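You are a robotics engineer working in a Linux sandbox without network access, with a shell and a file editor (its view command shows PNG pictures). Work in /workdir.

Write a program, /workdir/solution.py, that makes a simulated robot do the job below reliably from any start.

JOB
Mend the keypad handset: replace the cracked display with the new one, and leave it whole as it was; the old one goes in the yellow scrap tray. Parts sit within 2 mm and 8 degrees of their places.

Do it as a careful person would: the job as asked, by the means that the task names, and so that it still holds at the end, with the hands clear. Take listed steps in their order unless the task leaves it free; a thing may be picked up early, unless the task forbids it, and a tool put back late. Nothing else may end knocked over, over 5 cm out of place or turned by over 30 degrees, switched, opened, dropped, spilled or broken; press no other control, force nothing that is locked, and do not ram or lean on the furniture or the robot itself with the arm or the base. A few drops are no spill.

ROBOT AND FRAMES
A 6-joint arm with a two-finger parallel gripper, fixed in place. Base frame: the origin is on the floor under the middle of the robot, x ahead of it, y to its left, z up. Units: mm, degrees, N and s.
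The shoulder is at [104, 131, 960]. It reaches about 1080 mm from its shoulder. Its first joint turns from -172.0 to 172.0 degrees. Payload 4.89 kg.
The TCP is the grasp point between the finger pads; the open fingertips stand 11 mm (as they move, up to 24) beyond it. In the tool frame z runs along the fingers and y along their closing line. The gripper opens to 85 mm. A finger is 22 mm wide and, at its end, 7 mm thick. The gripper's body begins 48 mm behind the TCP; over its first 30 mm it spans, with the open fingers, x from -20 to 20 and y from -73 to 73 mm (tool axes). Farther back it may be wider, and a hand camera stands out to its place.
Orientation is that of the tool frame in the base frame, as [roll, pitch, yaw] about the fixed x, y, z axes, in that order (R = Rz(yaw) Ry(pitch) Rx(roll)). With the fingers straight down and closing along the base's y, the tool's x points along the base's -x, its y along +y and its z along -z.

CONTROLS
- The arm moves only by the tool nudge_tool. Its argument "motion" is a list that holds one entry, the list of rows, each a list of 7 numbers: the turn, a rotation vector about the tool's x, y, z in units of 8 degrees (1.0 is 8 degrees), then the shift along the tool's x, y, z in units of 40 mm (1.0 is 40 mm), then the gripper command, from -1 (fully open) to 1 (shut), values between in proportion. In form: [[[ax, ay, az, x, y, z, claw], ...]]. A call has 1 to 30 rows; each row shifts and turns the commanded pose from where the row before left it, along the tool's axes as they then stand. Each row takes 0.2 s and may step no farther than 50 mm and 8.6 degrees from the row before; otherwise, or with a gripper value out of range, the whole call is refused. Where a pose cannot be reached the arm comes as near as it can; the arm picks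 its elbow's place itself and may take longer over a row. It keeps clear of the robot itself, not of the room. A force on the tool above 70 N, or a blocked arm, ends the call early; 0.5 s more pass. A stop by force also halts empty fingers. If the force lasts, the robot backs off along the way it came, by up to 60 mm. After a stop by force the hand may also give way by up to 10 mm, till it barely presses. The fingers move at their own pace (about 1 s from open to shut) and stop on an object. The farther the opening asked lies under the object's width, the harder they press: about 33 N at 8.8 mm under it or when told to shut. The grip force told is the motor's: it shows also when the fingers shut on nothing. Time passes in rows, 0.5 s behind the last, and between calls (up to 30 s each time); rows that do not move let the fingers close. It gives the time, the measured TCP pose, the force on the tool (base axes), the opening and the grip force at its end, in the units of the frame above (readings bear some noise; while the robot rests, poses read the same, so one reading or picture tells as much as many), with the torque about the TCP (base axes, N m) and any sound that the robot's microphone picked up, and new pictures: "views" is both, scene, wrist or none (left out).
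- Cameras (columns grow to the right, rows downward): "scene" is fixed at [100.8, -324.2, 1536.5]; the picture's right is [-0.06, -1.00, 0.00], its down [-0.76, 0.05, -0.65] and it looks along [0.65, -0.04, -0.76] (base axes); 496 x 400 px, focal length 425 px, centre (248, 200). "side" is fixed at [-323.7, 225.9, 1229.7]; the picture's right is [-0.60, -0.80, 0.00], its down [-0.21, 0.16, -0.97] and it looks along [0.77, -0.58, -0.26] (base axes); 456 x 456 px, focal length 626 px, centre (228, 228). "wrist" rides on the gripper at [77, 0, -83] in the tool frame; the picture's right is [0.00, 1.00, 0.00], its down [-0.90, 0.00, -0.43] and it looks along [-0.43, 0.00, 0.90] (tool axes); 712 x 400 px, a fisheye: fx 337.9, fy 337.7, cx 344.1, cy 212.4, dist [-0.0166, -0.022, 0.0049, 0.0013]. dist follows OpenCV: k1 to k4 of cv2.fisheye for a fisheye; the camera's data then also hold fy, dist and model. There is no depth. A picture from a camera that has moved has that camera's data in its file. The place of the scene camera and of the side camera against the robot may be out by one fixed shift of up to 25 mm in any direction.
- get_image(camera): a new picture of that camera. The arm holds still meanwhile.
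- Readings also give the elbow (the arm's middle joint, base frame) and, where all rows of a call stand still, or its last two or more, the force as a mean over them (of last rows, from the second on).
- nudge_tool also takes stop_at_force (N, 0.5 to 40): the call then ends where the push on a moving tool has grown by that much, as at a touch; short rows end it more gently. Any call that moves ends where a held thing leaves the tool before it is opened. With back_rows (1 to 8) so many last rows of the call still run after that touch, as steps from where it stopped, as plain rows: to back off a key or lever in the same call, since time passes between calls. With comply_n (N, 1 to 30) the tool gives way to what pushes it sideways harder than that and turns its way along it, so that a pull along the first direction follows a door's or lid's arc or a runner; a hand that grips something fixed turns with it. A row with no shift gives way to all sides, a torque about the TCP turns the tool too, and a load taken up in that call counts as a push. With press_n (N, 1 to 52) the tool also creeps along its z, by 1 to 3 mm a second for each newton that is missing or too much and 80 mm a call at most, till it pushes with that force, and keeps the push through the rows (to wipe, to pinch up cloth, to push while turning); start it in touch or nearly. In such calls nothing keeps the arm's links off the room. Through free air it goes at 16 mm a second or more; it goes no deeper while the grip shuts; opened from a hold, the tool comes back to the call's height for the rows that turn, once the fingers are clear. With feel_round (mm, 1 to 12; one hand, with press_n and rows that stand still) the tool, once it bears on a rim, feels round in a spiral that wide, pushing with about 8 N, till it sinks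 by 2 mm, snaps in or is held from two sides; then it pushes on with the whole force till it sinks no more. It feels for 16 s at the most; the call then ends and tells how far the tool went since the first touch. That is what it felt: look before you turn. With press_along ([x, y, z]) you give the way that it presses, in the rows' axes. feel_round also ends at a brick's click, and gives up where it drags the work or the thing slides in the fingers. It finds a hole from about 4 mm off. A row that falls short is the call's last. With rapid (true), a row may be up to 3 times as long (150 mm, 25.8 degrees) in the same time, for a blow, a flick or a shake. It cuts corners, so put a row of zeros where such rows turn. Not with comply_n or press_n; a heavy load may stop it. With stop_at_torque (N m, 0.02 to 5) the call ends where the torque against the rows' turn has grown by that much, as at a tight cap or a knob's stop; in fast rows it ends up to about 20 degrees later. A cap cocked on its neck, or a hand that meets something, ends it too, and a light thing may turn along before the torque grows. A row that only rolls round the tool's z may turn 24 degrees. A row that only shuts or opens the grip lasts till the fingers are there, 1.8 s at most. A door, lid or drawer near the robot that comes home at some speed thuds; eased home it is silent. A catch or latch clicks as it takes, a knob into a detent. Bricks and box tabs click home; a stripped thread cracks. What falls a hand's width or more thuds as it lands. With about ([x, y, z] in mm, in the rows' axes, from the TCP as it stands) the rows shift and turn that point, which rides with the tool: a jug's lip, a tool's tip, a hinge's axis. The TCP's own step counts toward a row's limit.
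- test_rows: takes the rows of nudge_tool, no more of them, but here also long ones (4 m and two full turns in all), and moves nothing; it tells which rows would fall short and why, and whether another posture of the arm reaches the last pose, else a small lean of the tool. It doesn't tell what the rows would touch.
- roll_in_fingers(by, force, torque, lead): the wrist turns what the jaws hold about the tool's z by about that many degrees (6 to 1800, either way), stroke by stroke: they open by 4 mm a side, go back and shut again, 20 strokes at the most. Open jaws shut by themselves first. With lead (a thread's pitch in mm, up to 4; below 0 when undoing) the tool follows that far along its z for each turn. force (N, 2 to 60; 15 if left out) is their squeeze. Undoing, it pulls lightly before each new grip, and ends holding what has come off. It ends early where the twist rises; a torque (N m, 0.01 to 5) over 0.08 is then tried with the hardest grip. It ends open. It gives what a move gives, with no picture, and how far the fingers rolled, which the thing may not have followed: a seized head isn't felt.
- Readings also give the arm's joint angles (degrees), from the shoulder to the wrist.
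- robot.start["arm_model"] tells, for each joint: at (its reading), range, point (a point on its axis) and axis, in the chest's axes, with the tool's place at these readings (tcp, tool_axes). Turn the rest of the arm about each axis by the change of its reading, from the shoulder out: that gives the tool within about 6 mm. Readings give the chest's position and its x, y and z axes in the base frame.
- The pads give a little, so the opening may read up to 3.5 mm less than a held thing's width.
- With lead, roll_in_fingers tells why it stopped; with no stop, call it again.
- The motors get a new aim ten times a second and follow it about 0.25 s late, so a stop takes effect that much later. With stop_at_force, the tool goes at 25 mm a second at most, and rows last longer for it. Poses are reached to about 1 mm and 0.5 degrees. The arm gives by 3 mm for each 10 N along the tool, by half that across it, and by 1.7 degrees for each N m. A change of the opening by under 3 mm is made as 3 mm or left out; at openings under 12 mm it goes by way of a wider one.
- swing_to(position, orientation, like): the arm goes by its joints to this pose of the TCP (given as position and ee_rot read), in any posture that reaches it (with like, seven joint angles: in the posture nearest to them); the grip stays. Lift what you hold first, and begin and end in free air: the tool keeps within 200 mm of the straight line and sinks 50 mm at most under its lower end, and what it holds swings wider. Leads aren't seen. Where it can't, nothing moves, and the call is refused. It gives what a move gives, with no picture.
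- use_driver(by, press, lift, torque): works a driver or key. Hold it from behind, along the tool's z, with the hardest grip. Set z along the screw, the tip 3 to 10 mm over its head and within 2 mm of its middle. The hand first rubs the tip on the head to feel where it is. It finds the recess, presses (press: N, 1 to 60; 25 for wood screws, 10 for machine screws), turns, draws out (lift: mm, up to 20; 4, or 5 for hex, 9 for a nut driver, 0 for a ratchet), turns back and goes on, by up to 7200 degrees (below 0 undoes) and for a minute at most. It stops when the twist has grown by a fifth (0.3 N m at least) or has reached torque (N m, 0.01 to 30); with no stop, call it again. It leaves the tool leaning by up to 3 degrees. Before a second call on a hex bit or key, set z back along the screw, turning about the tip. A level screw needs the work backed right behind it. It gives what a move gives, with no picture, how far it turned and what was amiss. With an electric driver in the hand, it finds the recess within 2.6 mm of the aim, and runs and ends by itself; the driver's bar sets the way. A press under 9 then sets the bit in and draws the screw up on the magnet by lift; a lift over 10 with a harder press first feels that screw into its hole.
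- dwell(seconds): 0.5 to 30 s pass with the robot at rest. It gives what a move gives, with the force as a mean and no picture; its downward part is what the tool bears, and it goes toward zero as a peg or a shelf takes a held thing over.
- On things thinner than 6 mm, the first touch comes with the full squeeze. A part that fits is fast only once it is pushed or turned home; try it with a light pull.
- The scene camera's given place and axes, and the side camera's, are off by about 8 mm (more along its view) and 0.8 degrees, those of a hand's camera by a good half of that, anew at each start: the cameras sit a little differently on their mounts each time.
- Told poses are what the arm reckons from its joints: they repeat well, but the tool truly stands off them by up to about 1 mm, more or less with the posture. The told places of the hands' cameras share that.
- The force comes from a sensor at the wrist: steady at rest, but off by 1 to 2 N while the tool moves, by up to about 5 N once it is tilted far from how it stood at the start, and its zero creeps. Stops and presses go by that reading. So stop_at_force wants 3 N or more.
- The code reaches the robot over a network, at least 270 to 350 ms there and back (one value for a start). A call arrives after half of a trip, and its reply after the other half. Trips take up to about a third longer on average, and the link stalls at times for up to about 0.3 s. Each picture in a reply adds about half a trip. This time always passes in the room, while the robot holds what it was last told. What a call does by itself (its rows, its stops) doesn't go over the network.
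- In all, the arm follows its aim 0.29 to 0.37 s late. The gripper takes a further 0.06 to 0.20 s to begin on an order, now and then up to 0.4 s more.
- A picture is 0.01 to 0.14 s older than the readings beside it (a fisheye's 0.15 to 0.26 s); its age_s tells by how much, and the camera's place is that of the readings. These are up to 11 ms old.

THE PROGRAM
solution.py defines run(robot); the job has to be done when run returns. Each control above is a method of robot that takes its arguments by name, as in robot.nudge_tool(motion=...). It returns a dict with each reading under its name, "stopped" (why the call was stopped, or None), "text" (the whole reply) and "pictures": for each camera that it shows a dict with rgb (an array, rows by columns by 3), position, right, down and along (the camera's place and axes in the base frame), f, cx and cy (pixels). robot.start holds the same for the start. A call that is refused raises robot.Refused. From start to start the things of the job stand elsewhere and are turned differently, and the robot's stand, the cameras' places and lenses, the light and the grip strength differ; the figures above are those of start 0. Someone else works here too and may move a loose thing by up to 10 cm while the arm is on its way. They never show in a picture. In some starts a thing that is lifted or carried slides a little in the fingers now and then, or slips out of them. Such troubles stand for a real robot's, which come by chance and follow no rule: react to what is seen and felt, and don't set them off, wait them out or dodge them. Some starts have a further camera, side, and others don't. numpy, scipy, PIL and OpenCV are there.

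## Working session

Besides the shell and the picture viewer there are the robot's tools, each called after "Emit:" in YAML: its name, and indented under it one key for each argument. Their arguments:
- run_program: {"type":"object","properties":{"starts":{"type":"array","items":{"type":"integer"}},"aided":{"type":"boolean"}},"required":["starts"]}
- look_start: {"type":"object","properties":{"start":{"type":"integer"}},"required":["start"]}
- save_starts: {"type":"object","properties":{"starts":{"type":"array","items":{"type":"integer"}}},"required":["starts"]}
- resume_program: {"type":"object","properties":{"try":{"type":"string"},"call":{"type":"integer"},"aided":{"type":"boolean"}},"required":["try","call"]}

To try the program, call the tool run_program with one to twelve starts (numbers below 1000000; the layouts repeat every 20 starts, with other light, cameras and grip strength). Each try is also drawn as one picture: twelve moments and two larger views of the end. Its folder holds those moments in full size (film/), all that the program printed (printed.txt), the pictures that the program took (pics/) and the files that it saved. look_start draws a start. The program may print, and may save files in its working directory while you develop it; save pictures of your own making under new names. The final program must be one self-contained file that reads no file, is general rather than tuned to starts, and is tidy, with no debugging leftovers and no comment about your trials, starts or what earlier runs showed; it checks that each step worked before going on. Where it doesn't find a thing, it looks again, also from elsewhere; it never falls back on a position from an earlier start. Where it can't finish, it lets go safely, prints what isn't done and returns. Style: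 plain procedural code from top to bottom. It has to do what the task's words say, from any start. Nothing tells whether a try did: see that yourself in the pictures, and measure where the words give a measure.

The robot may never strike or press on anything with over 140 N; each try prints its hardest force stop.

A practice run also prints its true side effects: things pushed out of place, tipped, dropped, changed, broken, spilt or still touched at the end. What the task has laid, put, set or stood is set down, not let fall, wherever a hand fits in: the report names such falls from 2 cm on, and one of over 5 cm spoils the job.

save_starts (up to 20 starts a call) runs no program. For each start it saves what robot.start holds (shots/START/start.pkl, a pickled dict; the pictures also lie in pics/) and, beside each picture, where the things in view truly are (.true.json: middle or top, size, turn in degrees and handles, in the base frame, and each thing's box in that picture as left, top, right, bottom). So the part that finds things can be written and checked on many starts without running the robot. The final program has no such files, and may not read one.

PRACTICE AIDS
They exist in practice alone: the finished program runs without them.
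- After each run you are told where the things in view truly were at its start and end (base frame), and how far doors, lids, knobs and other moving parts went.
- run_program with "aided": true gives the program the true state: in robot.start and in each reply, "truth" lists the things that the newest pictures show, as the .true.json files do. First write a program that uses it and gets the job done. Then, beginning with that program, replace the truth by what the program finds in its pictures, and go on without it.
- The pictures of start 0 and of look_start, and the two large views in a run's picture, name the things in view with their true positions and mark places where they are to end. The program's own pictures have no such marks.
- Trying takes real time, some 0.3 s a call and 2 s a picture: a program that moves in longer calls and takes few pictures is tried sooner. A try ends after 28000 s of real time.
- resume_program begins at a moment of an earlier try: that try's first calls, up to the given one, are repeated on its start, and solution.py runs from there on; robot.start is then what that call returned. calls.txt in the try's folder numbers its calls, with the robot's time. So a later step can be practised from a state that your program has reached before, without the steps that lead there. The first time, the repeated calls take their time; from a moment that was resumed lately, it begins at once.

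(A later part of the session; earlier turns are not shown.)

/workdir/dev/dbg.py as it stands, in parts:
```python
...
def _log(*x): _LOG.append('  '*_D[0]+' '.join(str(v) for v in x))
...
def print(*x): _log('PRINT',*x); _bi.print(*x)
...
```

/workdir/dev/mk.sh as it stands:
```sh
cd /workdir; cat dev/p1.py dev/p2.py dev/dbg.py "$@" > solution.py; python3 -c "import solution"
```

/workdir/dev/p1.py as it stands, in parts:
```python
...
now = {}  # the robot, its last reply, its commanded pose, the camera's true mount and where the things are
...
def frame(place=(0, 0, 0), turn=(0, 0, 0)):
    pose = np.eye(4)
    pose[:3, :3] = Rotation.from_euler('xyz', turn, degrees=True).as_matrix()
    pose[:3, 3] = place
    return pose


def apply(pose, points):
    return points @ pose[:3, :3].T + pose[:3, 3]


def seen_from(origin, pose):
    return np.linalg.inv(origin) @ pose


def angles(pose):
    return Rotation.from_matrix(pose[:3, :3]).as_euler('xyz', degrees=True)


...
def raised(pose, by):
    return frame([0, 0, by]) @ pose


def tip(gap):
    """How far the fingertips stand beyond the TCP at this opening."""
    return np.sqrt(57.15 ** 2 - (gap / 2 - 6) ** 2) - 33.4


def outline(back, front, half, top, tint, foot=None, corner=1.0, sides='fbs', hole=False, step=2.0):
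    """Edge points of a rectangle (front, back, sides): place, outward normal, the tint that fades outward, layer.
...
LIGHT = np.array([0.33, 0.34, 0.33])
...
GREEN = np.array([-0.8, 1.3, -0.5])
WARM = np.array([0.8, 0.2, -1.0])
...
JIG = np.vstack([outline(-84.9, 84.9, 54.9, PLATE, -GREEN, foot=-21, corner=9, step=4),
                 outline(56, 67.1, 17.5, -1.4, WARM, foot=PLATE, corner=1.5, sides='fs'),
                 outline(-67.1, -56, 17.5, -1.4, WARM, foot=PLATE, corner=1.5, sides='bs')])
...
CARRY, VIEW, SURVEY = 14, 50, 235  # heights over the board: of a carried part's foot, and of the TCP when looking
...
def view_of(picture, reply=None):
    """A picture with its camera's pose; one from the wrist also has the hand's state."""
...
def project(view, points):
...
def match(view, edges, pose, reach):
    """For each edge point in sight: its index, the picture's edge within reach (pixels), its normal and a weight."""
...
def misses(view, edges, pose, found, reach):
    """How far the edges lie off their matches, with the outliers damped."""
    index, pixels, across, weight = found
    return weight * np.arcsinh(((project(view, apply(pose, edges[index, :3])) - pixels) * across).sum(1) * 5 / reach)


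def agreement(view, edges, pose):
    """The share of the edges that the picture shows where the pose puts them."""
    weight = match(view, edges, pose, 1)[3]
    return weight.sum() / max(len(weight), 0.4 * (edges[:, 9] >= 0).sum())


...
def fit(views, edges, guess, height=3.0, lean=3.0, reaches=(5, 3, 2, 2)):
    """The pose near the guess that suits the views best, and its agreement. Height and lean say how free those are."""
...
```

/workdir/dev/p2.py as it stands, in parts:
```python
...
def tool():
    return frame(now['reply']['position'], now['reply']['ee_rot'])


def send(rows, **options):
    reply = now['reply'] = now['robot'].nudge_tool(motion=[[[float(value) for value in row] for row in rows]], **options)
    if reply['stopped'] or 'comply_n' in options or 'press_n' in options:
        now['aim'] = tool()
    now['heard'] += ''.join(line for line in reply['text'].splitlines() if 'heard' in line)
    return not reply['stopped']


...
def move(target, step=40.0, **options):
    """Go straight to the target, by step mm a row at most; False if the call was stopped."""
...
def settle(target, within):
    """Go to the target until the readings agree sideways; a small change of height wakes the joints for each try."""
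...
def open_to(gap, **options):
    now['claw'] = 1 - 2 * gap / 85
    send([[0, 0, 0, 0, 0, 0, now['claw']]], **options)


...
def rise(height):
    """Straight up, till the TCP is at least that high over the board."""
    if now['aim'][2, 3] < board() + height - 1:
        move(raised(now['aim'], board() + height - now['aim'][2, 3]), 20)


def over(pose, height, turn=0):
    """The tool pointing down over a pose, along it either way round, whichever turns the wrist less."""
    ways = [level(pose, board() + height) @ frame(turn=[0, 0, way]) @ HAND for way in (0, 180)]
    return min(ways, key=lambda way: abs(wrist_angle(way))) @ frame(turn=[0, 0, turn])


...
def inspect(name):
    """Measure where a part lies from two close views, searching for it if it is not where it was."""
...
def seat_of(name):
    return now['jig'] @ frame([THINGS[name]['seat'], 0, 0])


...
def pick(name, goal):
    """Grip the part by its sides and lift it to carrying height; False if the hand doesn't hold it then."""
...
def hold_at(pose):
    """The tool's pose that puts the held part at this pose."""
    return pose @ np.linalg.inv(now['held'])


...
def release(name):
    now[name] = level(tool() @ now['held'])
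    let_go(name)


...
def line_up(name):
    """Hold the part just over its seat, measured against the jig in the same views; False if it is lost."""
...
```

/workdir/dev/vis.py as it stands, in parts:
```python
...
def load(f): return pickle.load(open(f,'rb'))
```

View /workdir/pics/a.png

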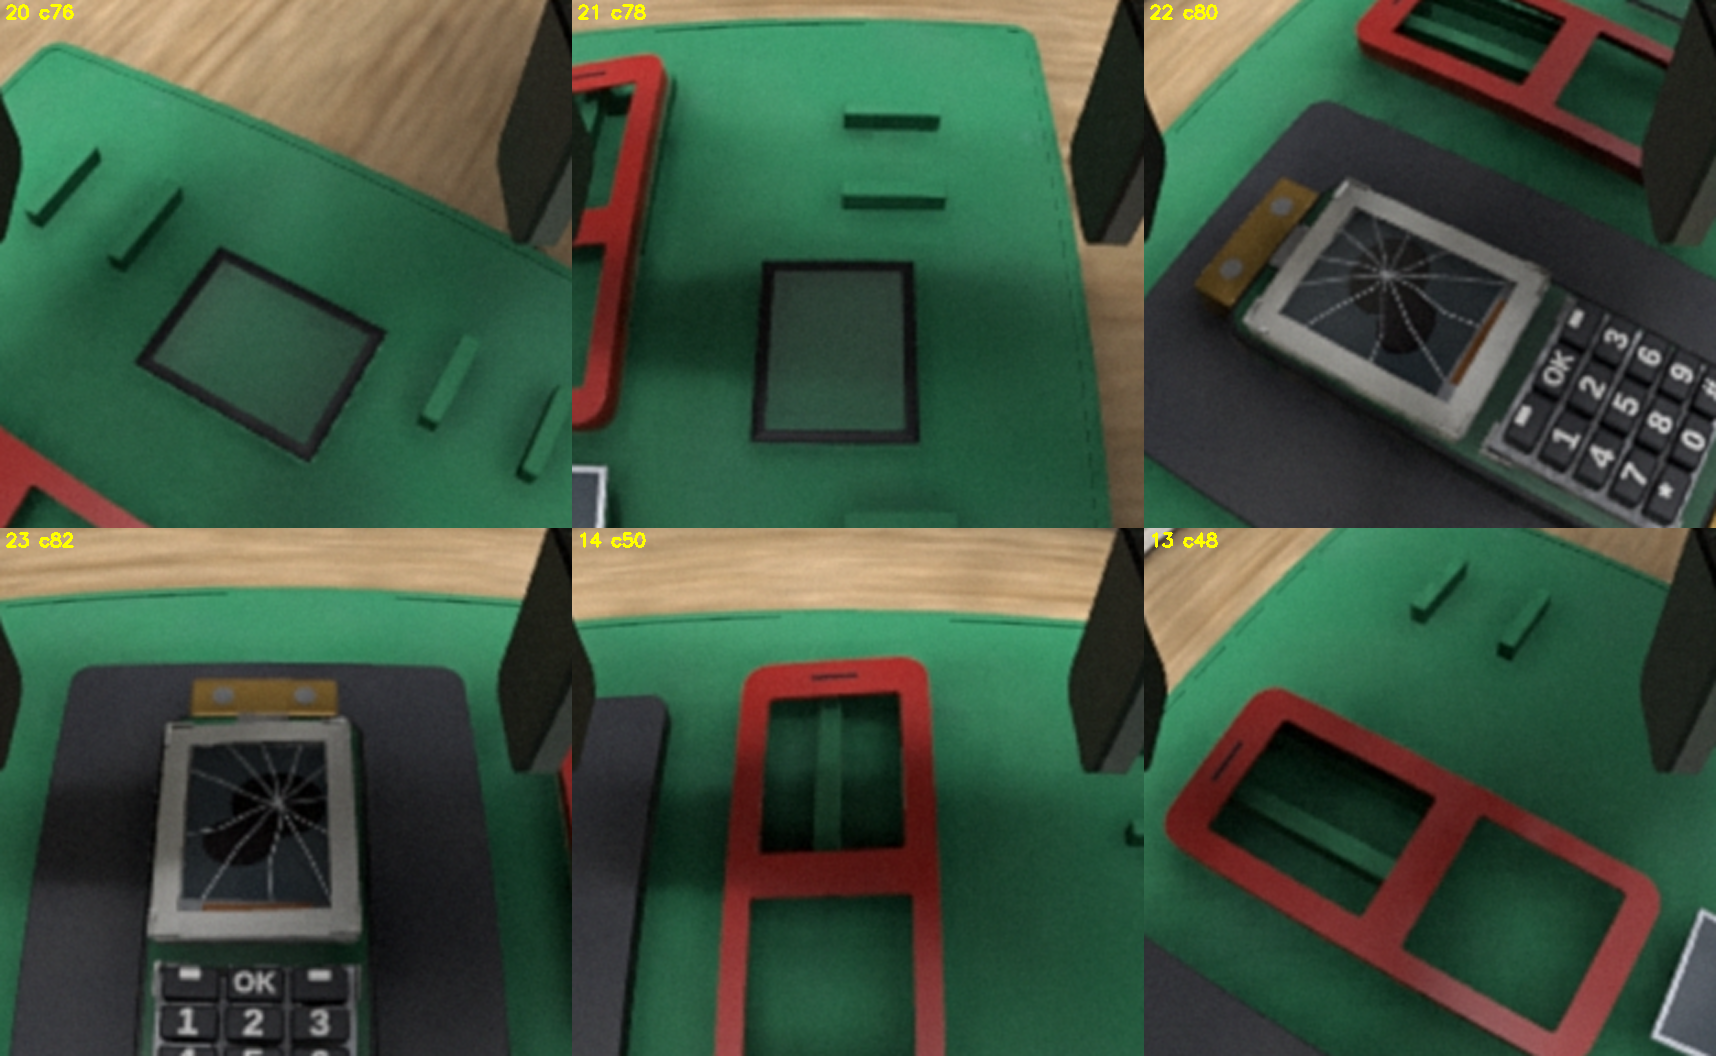

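View /workdir/pics/b.png

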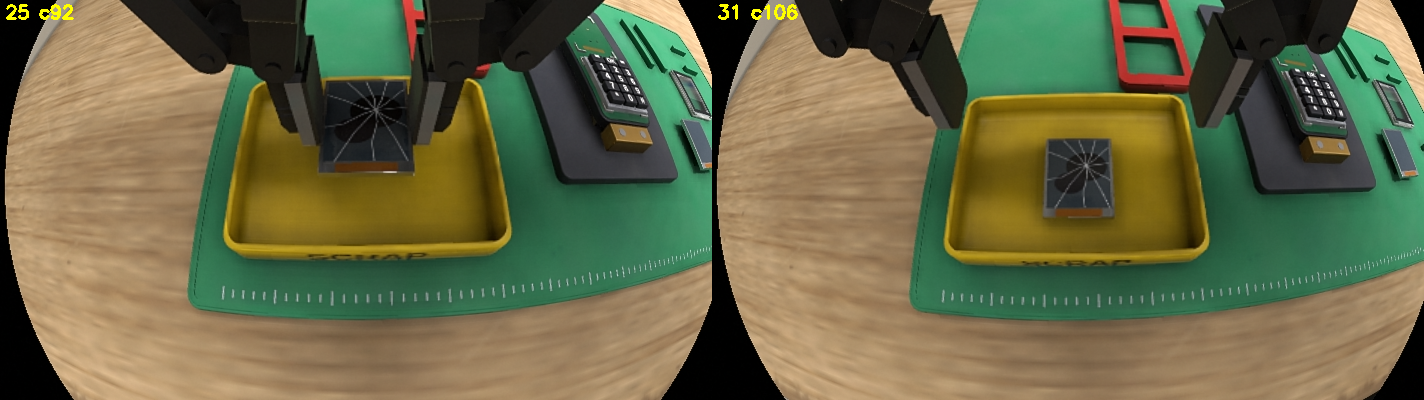

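View /workdir/pics/m.png

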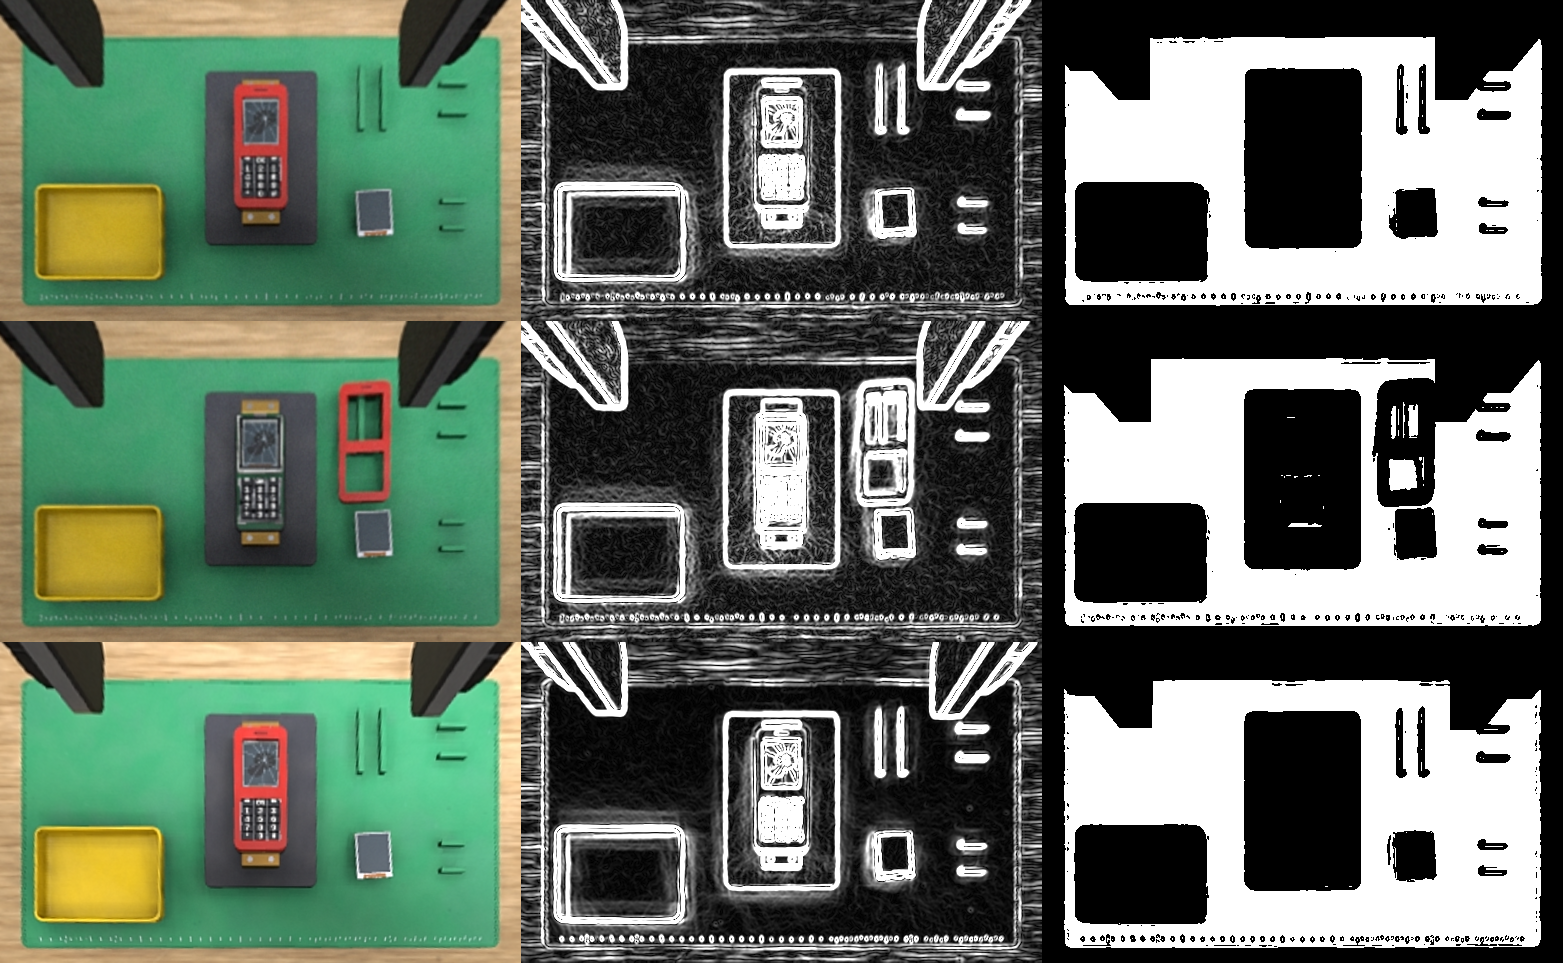

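```bash
cd /workdir; cat > dev/x1.py <<'E'
def _resume(robot,run,call):
    now.clear(); now.update(_pk.load(open(f'/workdir/runs/{run}/states.pkl','rb'))[call]); now.update(robot=robot,reply=robot.start)
def _exp(robot):
    _resume(robot,'014_start7',136)
    for what,x,y,gap,h in (('plate',0,0,62,-15),('plate',0,0,70,-15),('board',-23,0,39,0),('mat',110,0,62,-22),('mat',110,0,40,-22),('mat',110,0,0,-22)):
        rise(VIEW); P=now['jig']@frame([x,y,0]); move(over(P,VIEW)); open_to(gap)
        for k in range(2):
            move(over(P,h+tip(max(gap,12))+5),8,stop_at_force=4); move(over(P,h+tip(max(gap,12))-12),1.5,stop_at_force=4)
            g=now['reply']['finger_gap']; _log('TOUCH',what,gap,g,apply(tool(), np.array([[0, side * g / 2, tip(g)] for side in (1, -1)]))[:, 2])
            move(raised(now['aim'],-1.5)); _log('   pushed',now['reply']['position'][2]-tip(g),now['reply']['contact_force'])
    rise(VIEW)
E
cp runs/014_start7/states.pkl /tmp/s.pkl; python3 - <<'E'
import pickle,numpy as np
s=pickle.load(open('/workdir/runs/014_start7/states.pkl','rb')); print(sorted(s))
E
cat > dev/emb.py <<'E'
import sys,pickle,base64
s=pickle.load(open(f'/workdir/runs/{sys.argv[1]}/states.pkl','rb'))[int(sys.argv[2])]
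open('/workdir/dev/state.py','w').write(f"""
def _resume(robot):
    import base64
    now.clear(); now.update(_pk.loads(base64.b64decode({base64.b64encode(pickle.dumps(s))!r}))); now.update(robot=robot,reply=robot.start); _N[0]={sys.argv[2]}
""")
E
python3 dev/emb.py 014_start7 136; sed -i '1,2d; s/_resume(robot,.*/_resume(robot)/' dev/x1.py; sh dev/mk.sh dev/state.py dev/x1.py; sed -n 134,138p runs/014_start7/calls.txt
```

```text
[16, 18, 20, 30, 48, 58, 76, 81, 99, 106, 108, 112, 122, 128, 136, 140, 148, 162, 170, 178, 192, 200, 204, 212, 226]
134 250.3 s get_image
135 253.0 s nudge_tool
136 253.3 s get_image
137 256.5 s nudge_tool
138 256.8 s get_image
```

Emit:
resume_program:
  try: "014_start7"
  call: 136
  aided: true

```text
start 7: the program ran to its end; ended at 346 s after 54 calls; force stops 0; side effects: none; picture: runs/015_start7/film.png
truly, at the start (base frame, mm): rubber keypad middle [585.0, -444.0, 769.0], turned 180.0 degrees; new display middle [475.0, -418.0, 752.0], turned -177.0 degrees; white display bezel middle [585.0, -496.0, 768.0], turned 180.0 degrees; clear display window middle [585.0, -496.0, 771.0], turned 180.0 degrees; red front cover middle [585.0, -473.0, 769.0], turned 180.0 degrees; cracked display middle [585.0, -496.0, 767.0], turned 180.0 degrees; scrap top [740.0, -398.0, 747.0], turned 180.0 degrees
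truly, at the end (base frame, mm): rubber keypad middle [585.0, -445.0, 769.0], turned -180.0 degrees; new display middle [585.0, -496.0, 767.0], turned -180.0 degrees; white display bezel middle [432.0, -478.0, 746.0], turned 180.0 degrees; clear display window middle [432.0, -478.0, 749.0], turned 180.0 degrees; red front cover middle [690.0, -515.0, 747.0], turned -180.0 degrees; cracked display middle [739.0, -398.0, 749.0], turned 180.0 degrees; scrap top [740.0, -398.0, 747.0], turned 180.0 degrees; green parts mat middle [585.0, -463.0, 745.0], turned 180.0 degrees; clamped keypad handset middle [585.0, -473.0, 755.0], turned -180.0 degrees; yellow scrap tray middle [740.0, -398.0, 752.0], turned 180.0 degrees; keypad handset leaflet middle [715.0, -775.0, 873.0], turned -169.0 degrees
```

```bash
cd /workdir; grep -v "#" runs/015_start7/log.txt | cut -c1-200
```

```text
TOUCH plate 62 62.4 [751.4  751.62]
   pushed 751.4059213943754 [-0.4, 1.3, 3.8]
TOUCH plate 62 62.4 [751.51 751.51]
   pushed 751.4059213943754 [-0.3, 0.4, 2.5]
TOUCH plate 70 70.4 [751.73 751.61]
   pushed 751.572792670456 [-0.6, 0.4, 3.9]
TOUCH plate 70 70.4 [751.73 751.61]
   pushed 751.572792670456 [0.4, -0.5, 2.3]
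TOUCH board 39 39.2 [765.59 765.59]
   pushed 765.4917798880202 [-0.4, -0.2, 3.0]
TOUCH board 39 39.2 [765.46 765.53]
   pushed 765.4917798880202 [-0.8, 0.6, 4.0]
TOUCH mat 62 62.4 [743.51 743.51]
   pushed 743.4059213943754 [-0.6, 0.2, 4.2]
TOUCH mat 62 62.4 [743.41 743.41]
   pushed 743.4059213943754 [-0.6, -0.3, 2.4]
TOUCH mat 40 40.4 [743.34 743.34]
   pushed 743.3422318007671 [-0.9, 0.3, 3.2]
TOUCH mat 40 40.4 [743.44 743.44]
   pushed 743.4422318007671 [-0.4, 0.0, 2.6]
TOUCH mat 0 0.0 [743.67 743.67]
   pushed 743.5658333394427 [-1.6, 0.6, 4.7]
TOUCH mat 0 0.0 [743.57 743.57]
   pushed 743.4658333394427 [0.4, 0.2, 2.6]
END calls 190 pics 0 real 67 cpu 1
```

```bash
cd /workdir; cat > dev/x2.py <<'E'
def _high(name='bezel'):
    R=seen_from(seat_of(name),tool()@now['held']); return f"{R[:3,3]} {angles(R)} F {now['reply']['contact_force']}"
def _exp(robot):
    _resume(robot)
    now['jig']=raised(now['jig'],-1.1); now['mount']=now['mount']@frame([0,-0.47,0.99])
    inspect('bezel'); pick('bezel',seat_of('bezel'))
    rng=np.random.default_rng(1)
    for trial in range(12):
        line_up('bezel')
        a=rng.uniform(0,6.28); off=frame([0.7*np.cos(a),0.7*np.sin(a),0],[0,0,rng.uniform(-.5,.5)]) if trial>=3 else np.eye(4)
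        goal=seat_of('bezel')@off
        settle(hold_at(raised(goal,3.5)),0.2); _log('TRIAL',trial,off[:2,3],'settled',_high())
        move(hold_at(raised(goal,-4)),1,stop_at_force=3); _log('   touch',_high())
        c=now['aim']; pts=[(0,0)]+[(r*np.cos(t),r*np.sin(t)) for r,t in zip(np.linspace(0.7,1.0,12),np.arange(12)*np.pi/3)]+[(0,0)]
        rows=[[0,0,0,0,0,1.6/40,now['claw']]]+[[0,0,0,(q[0]-p[0])/40,(q[1]-p[1])/40,0,now['claw']] for p,q in zip(pts,pts[1:])]
        now['aim']=c@frame([0,0,1.6]); send(rows); _log('   circled',_high())
        move(raised(now['aim'],-4),1,stop_at_force=3); _log('   touch2',_high())
        move(raised(now['aim'],5),2)
    move(hold_at(raised(seat_of('bezel'),-4)),1,stop_at_force=3); release('bezel'); inspect('bezel')
E
sh dev/mk.sh dev/state.py dev/x2.py
```

```text
(no output)
```

Emit:
resume_program:
  try: "014_start7"
  call: 136
  aided: true

```text
start 7: the program ran to its end; ended at 631 s after 266 calls; force stops 0; side effects: none; picture: runs/016_start7/film.png
truly, at the start (base frame, mm): rubber keypad middle [585.0, -444.0, 769.0], turned 180.0 degrees; new display middle [475.0, -418.0, 752.0], turned -177.0 degrees; white display bezel middle [585.0, -496.0, 768.0], turned 180.0 degrees; clear display window middle [585.0, -496.0, 771.0], turned 180.0 degrees; red front cover middle [585.0, -473.0, 769.0], turned 180.0 degrees; cracked display middle [585.0, -496.0, 767.0], turned 180.0 degrees; scrap top [740.0, -398.0, 747.0], turned 180.0 degrees
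truly, at the end (base frame, mm): rubber keypad middle [585.0, -445.0, 769.0], turned -180.0 degrees; new display middle [585.0, -496.0, 767.0], turned -180.0 degrees; white display bezel middle [585.0, -496.0, 768.0], turned -180.0 degrees; clear display window middle [585.0, -496.0, 771.0], turned 180.0 degrees; red front cover middle [690.0, -515.0, 747.0], turned -180.0 degrees; cracked display middle [739.0, -398.0, 749.0], turned 180.0 degrees; scrap top [740.0, -398.0, 747.0], turned 180.0 degrees; clamped keypad handset middle [585.0, -473.0, 755.0], turned -180.0 degrees; green parts mat middle [585.0, -463.0, 745.0], turned -180.0 degrees; yellow scrap tray middle [740.0, -398.0, 752.0], turned 180.0 degrees; keypad handset leaflet middle [715.0, -775.0, 873.0], turned -169.0 degrees
```

```bash
cd /workdir; grep -v -E "#|line_up" runs/016_start7/log.txt | cut -c1-200
```

```text
inspect bezel v1 [ 17.72 153.09 -21.31] [-0.8   0.01 -0.05] | true [432.0, -478.0, 746.0] 180.0 0 est [ 432.12 -477.89  744.19] jig [ 585.21 -472.75] 89.9
> pick bezel call 140 t 259.1
  held True v2 [-0.8   0.3  23.42] [-0.39 -1.81  0.26]
  held True v3 [-0.23  0.18 23.66] [-0.18 -0.23  0.23]
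TRIAL 0 [0. 0.] settled [ 0.04 -0.21  4.24] [-0.48 -0.27  0.05] F [-1.0, -1.2, -0.5]
   touch [-0.3  -0.51  0.94] [-0.48 -0.17  0.05] F [-0.1, 0.3, 0.3]
   circled [0.28 0.17 0.64] [-0.28  0.13  0.05] F [0.3, -1.5, 2.4]
   touch2 [0.38 0.21 0.64] [-0.18  0.13  0.05] F [0.5, -1.0, 0.5]
  held True v4 [-0.83  0.52 23.68] [-0.73 -1.95  0.26]
  held True v5 [-0.44  0.46 23.61] [-0.32 -0.22  0.23]
TRIAL 1 [0. 0.] settled [ 0.   -0.04  3.78] [ 0.09 -0.47  0.02] F [-0.8, -1.4, -0.3]
   touch [-0.04  0.16  0.78] [ 0.09 -0.37  0.02] F [-1.1, -1.5, 0.4]
   circled [-0.52 -0.    0.58] [ 0.18 -0.17  0.02] F [-0.5, -2.7, 3.7]
   touch2 [-0.42  0.04  0.58] [ 0.28 -0.17  0.02] F [-0.7, -1.8, 0.1]
  held True v6 [-0.34  0.17 23.93] [-0.26 -0.09  0.23]
  held True v7 [-0.1   0.18 23.78] [-0.17 -0.23  0.25]
TRIAL 2 [0. 0.] settled [-0.2  -0.07  3.92] [-0.37  0.03  0.04] F [0.0, 0.2, 0.0]
   touch [0.1  0.03 0.52] [-0.37  0.03  0.04] F [0.2, 0.4, -0.1]
   circled [ 0.06 -0.08  0.42] [-0.17  0.13  0.04] F [-0.5, 1.0, 4.4]
   touch2 [-0.04 -0.08  0.42] [-0.17  0.13 -0.06] F [0.1, 0.4, 0.6]
  held True v8 [-0.27  0.25 23.47] [-0.25 -0.28  0.21]
  held True v9 [-0.    0.12 23.52] [-0.1  -0.11  0.19]
TRIAL 3 [ 0.66 -0.22] settled [ 0.59 -0.07  3.28] [-0.1   0.01 -0.02] F [0.0, -0.9, -0.5]
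   touch [ 0.49 -0.27  1.88] [-0.1   0.01 -0.02] F [0.2, -1.2, -0.8]
   circled [ 0.45 -0.03  0.98] [-0.    0.11 -0.12] F [0.1, -2.1, -0.8]
   touch2 [ 0.49 -0.07  0.68] [-0.1   0.01 -0.02] F [0.2, -0.4, -0.5]
  held True v10 [-0.73  0.27 23.43] [ 0.66 -2.43  0.23]
  held True v11 [-0.14  0.23 23.47] [-0.13 -0.2   0.3 ]
TRIAL 4 [-0.62  0.33] settled [-0.41 -0.32  3.43] [-0.03 -0.2  -0.03] F [-0.4, -0.5, -1.1]
   touch [-0.31 -0.02  0.83] [-0.03 -0.2  -0.03] F [-0.7, -0.6, -0.2]
   circled [-0.49  0.32  0.63] [ 0.07  0.   -0.13] F [-0.8, 0.4, 3.1]
   touch2 [-0.53  0.36  0.63] [ 0.17  0.1  -0.13] F [-0.7, -0.6, -0.6]
  held True v12 [-0.69  0.36 23.69] [-0.08 -0.15  0.22]
  held True v13 [-0.31  0.18 23.55] [ 0.02 -0.17  0.19]
TRIAL 5 [-0.59  0.38] settled [-0.62  0.29  3.84] [-0.08 -0.23  0.45] F [-1.2, -0.3, -0.3]
   touch [-0.72  0.29  0.84] [-0.08 -0.23  0.45] F [-1.7, -0.4, -0.2]
   circled [-0.7   0.33  0.64] [ 0.02 -0.03  0.45] F [-1.9, 0.9, 3.4]
   touch2 [-0.74  0.27  0.64] [0.12 0.07 0.45] F [-1.3, 0.0, -0.2]
  held True v14 [-0.47  0.05 23.83] [-0.28 -0.08  0.22]
  held True v15 [-0.1   0.06 23.59] [-0.11 -0.21  0.22]
TRIAL 6 [0.69 0.12] settled [0.89 0.21 3.61] [-0.41 -0.19 -0.07] F [-0.1, -0.2, -1.3]
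   touch [0.79 0.31 2.61] [-0.41 -0.19 -0.07] F [0.3, 0.1, -0.3]
   circled [0.45 0.11 1.01] [-0.41 -0.09 -0.17] F [-0.8, -1.5, -1.2]
   touch2 [0.59 0.01 0.91] [-0.41 -0.19 -0.07] F [0.1, 0.0, -0.4]
  held True v16 [-0.92  0.43 23.65] [0.04 0.16 0.15]
  held True v17 [ 0.09  0.35 23.55] [ 0.11 -0.26  0.17]
TRIAL 7 [-0.68 -0.16] settled [-0.4  -0.08  3.75] [ 0.11 -0.24  0.26] F [-0.1, 0.0, -1.0]
   touch [-0.4  -0.08  2.25] [ 0.11 -0.24  0.26] F [-0.2, -1.0, -0.1]
   circled [-0.75  0.06  2.15] [ 0.21 -0.34  0.26] F [-1.6, 0.4, 3.7]
   touch2 [-0.81  0.01  2.15] [ 0.31 -0.44  0.36] F [-0.5, -0.3, -0.1]
  held True v18 [-0.43  0.32 23.38] [ 0.44 -0.58  0.26]
  held True v19 [-0.79 -0.   23.48] [-0.12 -0.14  0.22]
TRIAL 8 [ 0.17 -0.68] settled [ 0.13 -0.72  3.11] [-0.12  0.24 -0.19] F [-0.4, -0.1, -0.5]
   touch [ 0.13 -0.72  2.61] [-0.12  0.24 -0.19] F [0.1, -0.2, -0.1]
   circled [-0.07 -0.98  2.51] [-0.02  0.24 -0.19] F [-1.7, -0.8, 3.3]
   touch2 [-0.07 -1.02  2.51] [-0.12  0.24 -0.19] F [-0.5, 0.1, -0.2]
  held True v20 [-0.39  0.74 23.42] [-0.29 -0.16  0.25]
  held True v21 [-0.42  0.29 23.94] [-0.11 -0.14  0.26]
TRIAL 9 [-0.67  0.2 ] settled [-1.59  0.42  3.35] [-0.21  0.24 -0.83] F [-0.8, 0.5, -0.8]
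   touch [-1.73  0.36  2.55] [-0.11  0.34 -0.73] F [-0.8, 0.0, 0.1]
   circled [-0.42  0.48  0.55] [-0.31 -0.16 -0.73] F [-0.7, 0.9, -1.0]
   touch2 [-0.46  0.42  0.55] [-0.21 -0.06 -0.83] F [-1.2, 0.0, -0.4]
  held True v22 [-0.44  0.43 23.62] [ 0.06 -0.43  0.17]
  held True v23 [ 0.    0.31 23.48] [-0.25 -0.1   0.14]
TRIAL 10 [-0.57  0.4 ] settled [-0.8   0.34  4.51] [ 0.05  0.1  -0.21] F [0.0, 0.1, -0.8]
   touch [-0.7   0.24  2.91] [ 0.05  0.1  -0.21] F [-0.6, -0.5, -0.9]
   circled [-0.5   0.44  1.31] [ 0.05  0.1  -0.11] F [0.3, 0.1, -0.5]
   touch2 [-0.4   0.44  0.61] [ 0.05  0.1  -0.21] F [-0.3, -0.5, -0.5]
  held True v24 [-0.6   0.35 23.7 ] [ 0.47 -0.74  0.19]
  held True v25 [-0.23  0.26 23.73] [-0.47 -0.09  0.17]
TRIAL 11 [-0.05  0.7 ] settled [-0.14  0.49  4.06] [-0.27 -0.01  0.38] F [-0.4, -0.6, -0.9]
   touch [-0.39  0.19  0.46] [-0.27  0.09  0.28] F [-0.1, -0.6, -0.3]
   circled [-0.59  0.31  0.26] [0.03 0.09 0.28] F [-0.4, -0.4, 3.7]
   touch2 [-0.49  0.31  0.36] [0.03 0.09 0.28] F [0.3, -1.0, -0.1]
inspect bezel v27 [-0.27  0.3   0.35] [-0.32 -0.61  0.03] | true [585.0, -496.0, 768.0] -180.0 0 est [ 585.   -496.23  765.86] jig [ 585.32 -472.96] 89.9
END calls 402 pics 28 real 483 cpu 8
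```

```bash
cd /workdir; cat > dev/x3.py <<'E'
def _exp(robot):
    _resume(robot)
    P=over(seat_of('bezel'),40); move(P)
    def rep(tag,seq,**k):
        E=[]
        for d,st in seq:
            move(frame(d)@P,st,**k); E.append(np.r_[(tool()-frame(d)@P)[:3,3],angles(seen_from(P,tool()))])
        E=np.array(E); _log(tag,'\n',E.T.round(1))
    rep('A z1.2',[([0,0,1.2*(i%2==0)],40) for i in range(16)])
    rep('B z3 slow',[([0,0,3*(i%2==0)],1.01) for i in range(16)])
    rep('D x steps',[([0.3*i,0,0],40) for i in range(12)])
    rep('E z down steps',[([0,0,-1.0*i],40) for i in range(12)])
    rep('F z 6',[([0,0,6*(i%2==0)],40) for i in range(12)])
    rep('G same',[([0,0,0],40) for i in range(6)])
E
sh dev/mk.sh dev/state.py dev/x3.py
```

```text
(no output)
```

Emit:
resume_program:
  try: "014_start7"
  call: 136

```text
start 7: the program ran to its end; ended at 351 s after 75 calls; force stops 0; side effects: none; picture: runs/017_start7/film.png
truly, at the start (base frame, mm): rubber keypad middle [585.0, -444.0, 769.0], turned 180.0 degrees; new display middle [475.0, -418.0, 752.0], turned -177.0 degrees; white display bezel middle [585.0, -496.0, 768.0], turned 180.0 degrees; clear display window middle [585.0, -496.0, 771.0], turned 180.0 degrees; red front cover middle [585.0, -473.0, 769.0], turned 180.0 degrees; cracked display middle [585.0, -496.0, 767.0], turned 180.0 degrees; scrap top [740.0, -398.0, 747.0], turned 180.0 degrees
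truly, at the end (base frame, mm): rubber keypad middle [585.0, -445.0, 769.0], turned 180.0 degrees; new display middle [585.0, -496.0, 767.0], turned -180.0 degrees; white display bezel middle [432.0, -478.0, 746.0], turned 180.0 degrees; clear display window middle [432.0, -478.0, 749.0], turned 180.0 degrees; red front cover middle [690.0, -515.0, 747.0], turned -180.0 degrees; cracked display middle [739.0, -398.0, 749.0], turned 180.0 degrees; scrap top [740.0, -398.0, 747.0], turned 180.0 degrees; clamped keypad handset middle [585.0, -473.0, 755.0], turned 180.0 degrees; green parts mat middle [585.0, -463.0, 745.0], turned -180.0 degrees; yellow scrap tray middle [740.0, -398.0, 752.0], turned 180.0 degrees; keypad handset leaflet middle [715.0, -775.0, 873.0], turned -169.0 degrees
```

```bash
cd /workdir; grep -v -E "#|line_up" runs/017_start7/log.txt | cut -c1-200
```

```text
A z1.2 
 [[ 0.2  0.3  0.1  0.1  0.3  0.2  0.   0.1  0.2  0.4  0.   0.3  0.9  0.9  0.8  0.8]
 [ 0.9  0.9  0.8  0.9  0.9  0.8  0.9  0.9  1.   0.8  1.   0.9  0.1 -0.   0.2 -0.1]
 [-0.2  0.1 -0.2 -0.2 -0.1 -0.1 -0.2  0.1 -0.1  0.2 -0.1  0.1 -0.  -0.  -0.1 -0. ]
 [ 0.   0.   0.   0.   0.   0.   0.   0.   0.   0.   0.   0.   0.   0.   0.   0. ]
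 [-0.1 -0.1 -0.1 -0.1 -0.1 -0.1 -0.1 -0.1 -0.1 -0.1 -0.1 -0.1 -0.1 -0.1 -0.1 -0.1]
 [ 0.3  0.3  0.3  0.3  0.3  0.3  0.3  0.3  0.3  0.3  0.3  0.3  0.3  0.3  0.3  0.3]]
B z3 slow 
 [[ 1.  -0.1  0.   0.1 -0.2  0.2  0.2  0.2 -0.1  0.1  0.2  0.2  0.2  0.4  0.   0.5]
 [ 0.2 -0.4 -0.4 -0.1 -0.5 -0.2 -0.1 -0.3 -0.2 -0.2 -0.  -0.  -0.  -0.3  0.1 -0. ]
 [-0.3 -0.2 -0.3 -0.3  0.2 -0.4 -0.1 -0.3 -0.5 -0.4 -0.1 -0.2 -0.2  0.1  0.1 -0.2]
 [ 0.   0.   0.   0.   0.   0.   0.   0.   0.   0.   0.   0.   0.   0.   0.   0. ]
 [-0.1 -0.1 -0.1 -0.1 -0.1 -0.1 -0.1 -0.1 -0.1 -0.1 -0.1 -0.1 -0.1 -0.1 -0.1 -0.1]
 [ 0.3  0.3  0.3  0.3  0.3  0.3  0.3  0.3  0.3  0.3  0.3  0.3  0.3  0.3  0.3  0.3]]
D x steps 
 [[ 0.5  0.2  0.6  0.3  0.  -0.3 -0.2  0.5  0.1 -0.2 -0.5  0.6]
 [-0.  -0.   0.5  0.4  0.5  0.5 -0.2  0.1  0.1  0.1  0.1  0.3]
 [-0.1 -0.1 -0.1 -0.1 -0.1 -0.1 -0.3 -0.4 -0.4 -0.4 -0.4 -0.1]
 [ 0.   0.   0.   0.   0.   0.   0.   0.   0.   0.   0.   0. ]
 [-0.1 -0.1 -0.1 -0.1 -0.1 -0.1 -0.1 -0.1 -0.1 -0.1 -0.1 -0.1]
 [ 0.3  0.3  0.3  0.3  0.3  0.3  0.3  0.3  0.3  0.3  0.3  0.3]]
E z down steps 
 [[ 0.1  0.2  0.3  0.2  0.2  0.3  0.1  0.3  0.2  0.2  0.3  0.2]
 [ 0.2  0.2  0.2 -0.   0.3  0.1  0.2  0.2  0.5  0.4  0.4  0.3]
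 [-0.2 -0.2 -0.4 -0.4 -0.6 -0.4 -0.5 -0.5 -0.4 -0.7 -0.5 -0.2]
 [ 0.   0.   0.   0.   0.   0.   0.   0.   0.   0.   0.   0. ]
 [-0.1 -0.1 -0.1 -0.1 -0.1 -0.1 -0.1 -0.1 -0.1 -0.1 -0.1 -0.1]
 [ 0.3  0.3  0.3  0.3  0.3  0.3  0.3  0.3  0.3  0.3  0.3  0.3]]
F z 6 
 [[ 0.2  0.3  0.4  0.2  0.3  0.3  0.2  0.3  0.2  0.2  0.3  0.3]
 [ 0.5  0.4  0.4  0.5  0.6  0.3  0.4  0.4  0.6  0.4  0.5  0.2]
 [-0.1 -0.7 -0.3 -0.2 -0.2 -0.3 -0.2 -0.1 -0.  -0.4 -0.2 -0.7]
 [ 0.   0.   0.   0.   0.   0.   0.   0.   0.   0.   0.   0. ]
 [-0.1 -0.1 -0.1 -0.1 -0.1 -0.1 -0.1 -0.1 -0.1 -0.1 -0.1 -0.1]
 [ 0.3  0.3  0.3  0.3  0.3  0.3  0.3  0.3  0.3  0.3  0.3  0.3]]
G same 
 [[ 0.3  0.3  0.2  0.2  0.3  0.3]
 [ 0.3  0.3  0.3  0.3  0.3  0.3]
 [-0.6 -0.6 -0.6 -0.6 -0.6 -0.6]
 [ 0.   0.   0.   0.   0.   0. ]
 [-0.1 -0.1 -0.1 -0.1 -0.1 -0.1]
 [ 0.3  0.3  0.3  0.3  0.3  0.3]]
END calls 211 pics 0 real 56 cpu 0
```

```bash
cd /workdir; cat > dev/dims3.py <<'E'
import sys; sys.path.insert(0,'/workdir/dev')
from p1 import *; import pickle
np.set_printoptions(suppress=True,precision=2,linewidth=220)
def free_model(build,G0):
    M0=build(G0); J={}
    for k in G0:
        g=dict(G0); g[k]+=1e-4; m=build(g)
        if m.shape!=M0.shape: g[k]-=2e-4; m=build(g); J[k]=(M0-m)[:,:3]/1e-4
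        else: J[k]=(m-M0)[:,:3]/1e-4
    return M0,J
def draw(v,items,s=4,r=(85,85)):
    im=cv2.resize(np.clip(v['rgb'][:,:,::-1]*1.5,0,255).astype(np.uint8),None,fx=s,fy=s,interpolation=cv2.INTER_CUBIC)
    for M,T in items:
        i,q,n,w=match(v,M,T,1); uv=project(v,apply(T,M[i,:3]))
        for p,k in zip(uv,w): cv2.circle(im,(int((p[0]+.5)*s),int((p[1]+.5)*s)),1,(0,255,255) if k>0.4 else (255,0,255),-1)
    c=project(v,items[0][1][:3,3]); return cv2.getRectSubPix(im,(2*r[0]*s,2*r[1]*s),(c[0]*s,c[1]*s))[::-1,::-1]
PALE=np.array([0.8,-0.1,0.3])
GB=dict(x=25.3,y=20.5,z=5.5,f=0,ox=24.3,oy=19.2,oz=6.8,of=5.5,ix=20.8,iy=16.0,iz=6.8)
def glazed(g): return np.vstack([outline(-g['x'],g['x'],g['y'],g['z'],PALE,g['f'],1.5),outline(-g['ox'],g['ox'],g['oy'],g['oz'],-LIGHT,g['of'],corner=2),outline(-g['ix'],g['ix'],g['iy'],g['iz'],LIGHT)])
GW=dict(ox=24.3,oy=19.2,oz=1.6,of=0,ix=20.8,iy=16.0,iz=1.6)
def window(g): return np.vstack([outline(-g['ox'],g['ox'],g['oy'],g['oz'],-LIGHT,g['of'],corner=2),outline(-g['ix'],g['ix'],g['iy'],g['iz'],LIGHT)])
GR=dict(x=25.3,y=20.5,z=5.2,f=0,i0=-20,i1=20,iy=15.5,iz=5,it=4)
def bare(g): return np.vstack([outline(-g['x'],g['x'],g['y'],g['z'],PALE,g['f'],1.5),outline(g['i0'],g['i1'],g['iy'],g['iz'],PALE,g['it'],hole=True)])
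GD=dict(x=21.95,y=17.05,z=3.5,g0=-20.43,g1=17.44,gy=15.44,gz=3.5,s0=18.37,s1=21.77,sy=10.95,sz=3.6)
def display(g): return np.vstack([outline(-g['x'],g['x'],g['y'],g['z'],-GREEN,corner=1.5),outline(g['g0'],g['g1'],g['gy'],g['gz'],-LIGHT),outline(g['s0'],g['s1'],g['sy'],g['sz'],WARM,step=1)])
if __name__=='__main__':
  ims=[]
  for build,G,groups in ((glazed,GB,[('014_start7',(15,16,18,19),(-23,0,0)),('014_start2',(15,16,18,19),(-23,0,0))]),(glazed,GB,[('014_start7',(20,21,39,40),(-5.6,153.3,-22.1))]),(window,GW,[('014_start2',(20,21),(-1.4,175.4,-22.1))]),(bare,GR,[('014_start2',(22,23),(-23,-1,0.8))]),(display,GD,[('014_start7',(22,23),(-23,0,0)),('014_start7',(37,38),(-23,0,0))])):
    M0,J=free_model(build,G); free=list(G); data=[]
    for run,idx,p in groups:
        S=pickle.load(open(f'/workdir/runs/{run}/shots.pkl','rb')); now.update(S[idx[1]]['now']); V=[view_of(S[i]['pic'],S[i]) for i in idx]
        jig=fit(V,JIG,now['jig'],0.01,0.01)[0] if abs(p[1])<50 else now['jig']
        T,q=fit(V,M0,jig@frame(p),0.01,3 if build is bare else 0.01); data.append((V,T,now['mount'],jig))
    n=6*len(data); x=np.zeros(n+len(free))
    def un(x):
        M=M0.copy()
        for k,d in zip(free,x[n:]): M[:,:3]+=J[k]*d
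        return M,[d[1]@frame(x[6*i:6*i+3],x[6*i+3:6*i+6]) for i,d in enumerate(data)]
    def each(f,M,Ts):
        out=[]
        for j,(d,T) in enumerate(zip(data,Ts)):
            now['mount']=d[2]; out.append([f(v,M,T,j,k) for k,v in enumerate(d[0])])
        return out
    for it in range(3):
        ms=each(lambda v,M,T,j,k:match(v,M,T,2),*un(x))
        def res(x): return np.concatenate(sum(each(lambda v,M,T,j,k:misses(v,M,T,ms[j][k],2),*un(x)),[])+[x*0.5,x[2:n:6]*100])
        x=least_squares(res,x,method='lm').x
    M,Ts=un(x); print(build.__name__,' '.join(f'{k}={G[k]+d:.2f}' for k,d in zip(free,x[n:])))
    for d,T,q in zip(data,Ts,each(lambda v,M,T,j,k:agreement(v,M,T),M,Ts)): R=seen_from(d[3],T); print('    ',R[:3,3],angles(R),np.array(q))
    now['mount']=data[0][2]
    if len(ims)<8: ims+=[draw(v,[(M,Ts[0])],3,(72,72)) for v in data[0][0][:2]]
  cv2.imwrite('/workdir/pics/m.png',np.vstack([np.hstack(ims[:4]),np.hstack(ims[4:8])]))
E
python3 dev/dims3.py
```

```text
glazed x=25.56 y=20.69 z=5.76 f=0.69 ox=24.14 oy=19.23 oz=6.46 of=5.87 ix=20.98 iy=16.01 iz=6.36
     [-23.12   0.03   0.  ] [-0.14 -0.    0.01] [0.84 0.91 0.84 0.94]
     [-23.19  -0.02  -0.01] [-0.14 -0.03  0.07] [0.79 0.8  0.8  0.91]
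glazed x=25.72 y=20.63 z=6.04 f=2.25 ox=24.13 oy=19.22 oz=6.72 of=5.97 ix=21.00 iy=15.98 iz=6.67
     [ -5.61 153.39 -22.1 ] [-0.16 -0.11 -0.11] [0.92 0.89 0.91 0.9 ]
window ox=24.15 oy=19.16 oz=2.21 of=2.18 ix=20.89 iy=15.96 iz=2.35
     [ -1.3  175.44 -22.09] [ 0.09 -0.11  0.12] [0.92 0.9 ]
bare x=26.04 y=20.94 z=3.85 f=2.33 i0=-20.23 i1=20.54 iy=15.22 iz=5.39 it=4.24
     [-22.99  -0.62   0.81] [ 3.6  -0.17  0.43] [0.93 0.9 ]
display x=22.24 y=17.36 z=2.69 g0=-20.25 g1=17.68 gy=15.55 gz=3.11 s0=18.65 s1=22.06 sy=11.00 sz=3.41
     [-23.37   0.08  -0.01] [-0.31  0.27  0.05] [0.85 0.72]
     [-23.4    0.06  -0.  ] [-0.38 -0.05  0.19] [0.85 0.76]
```

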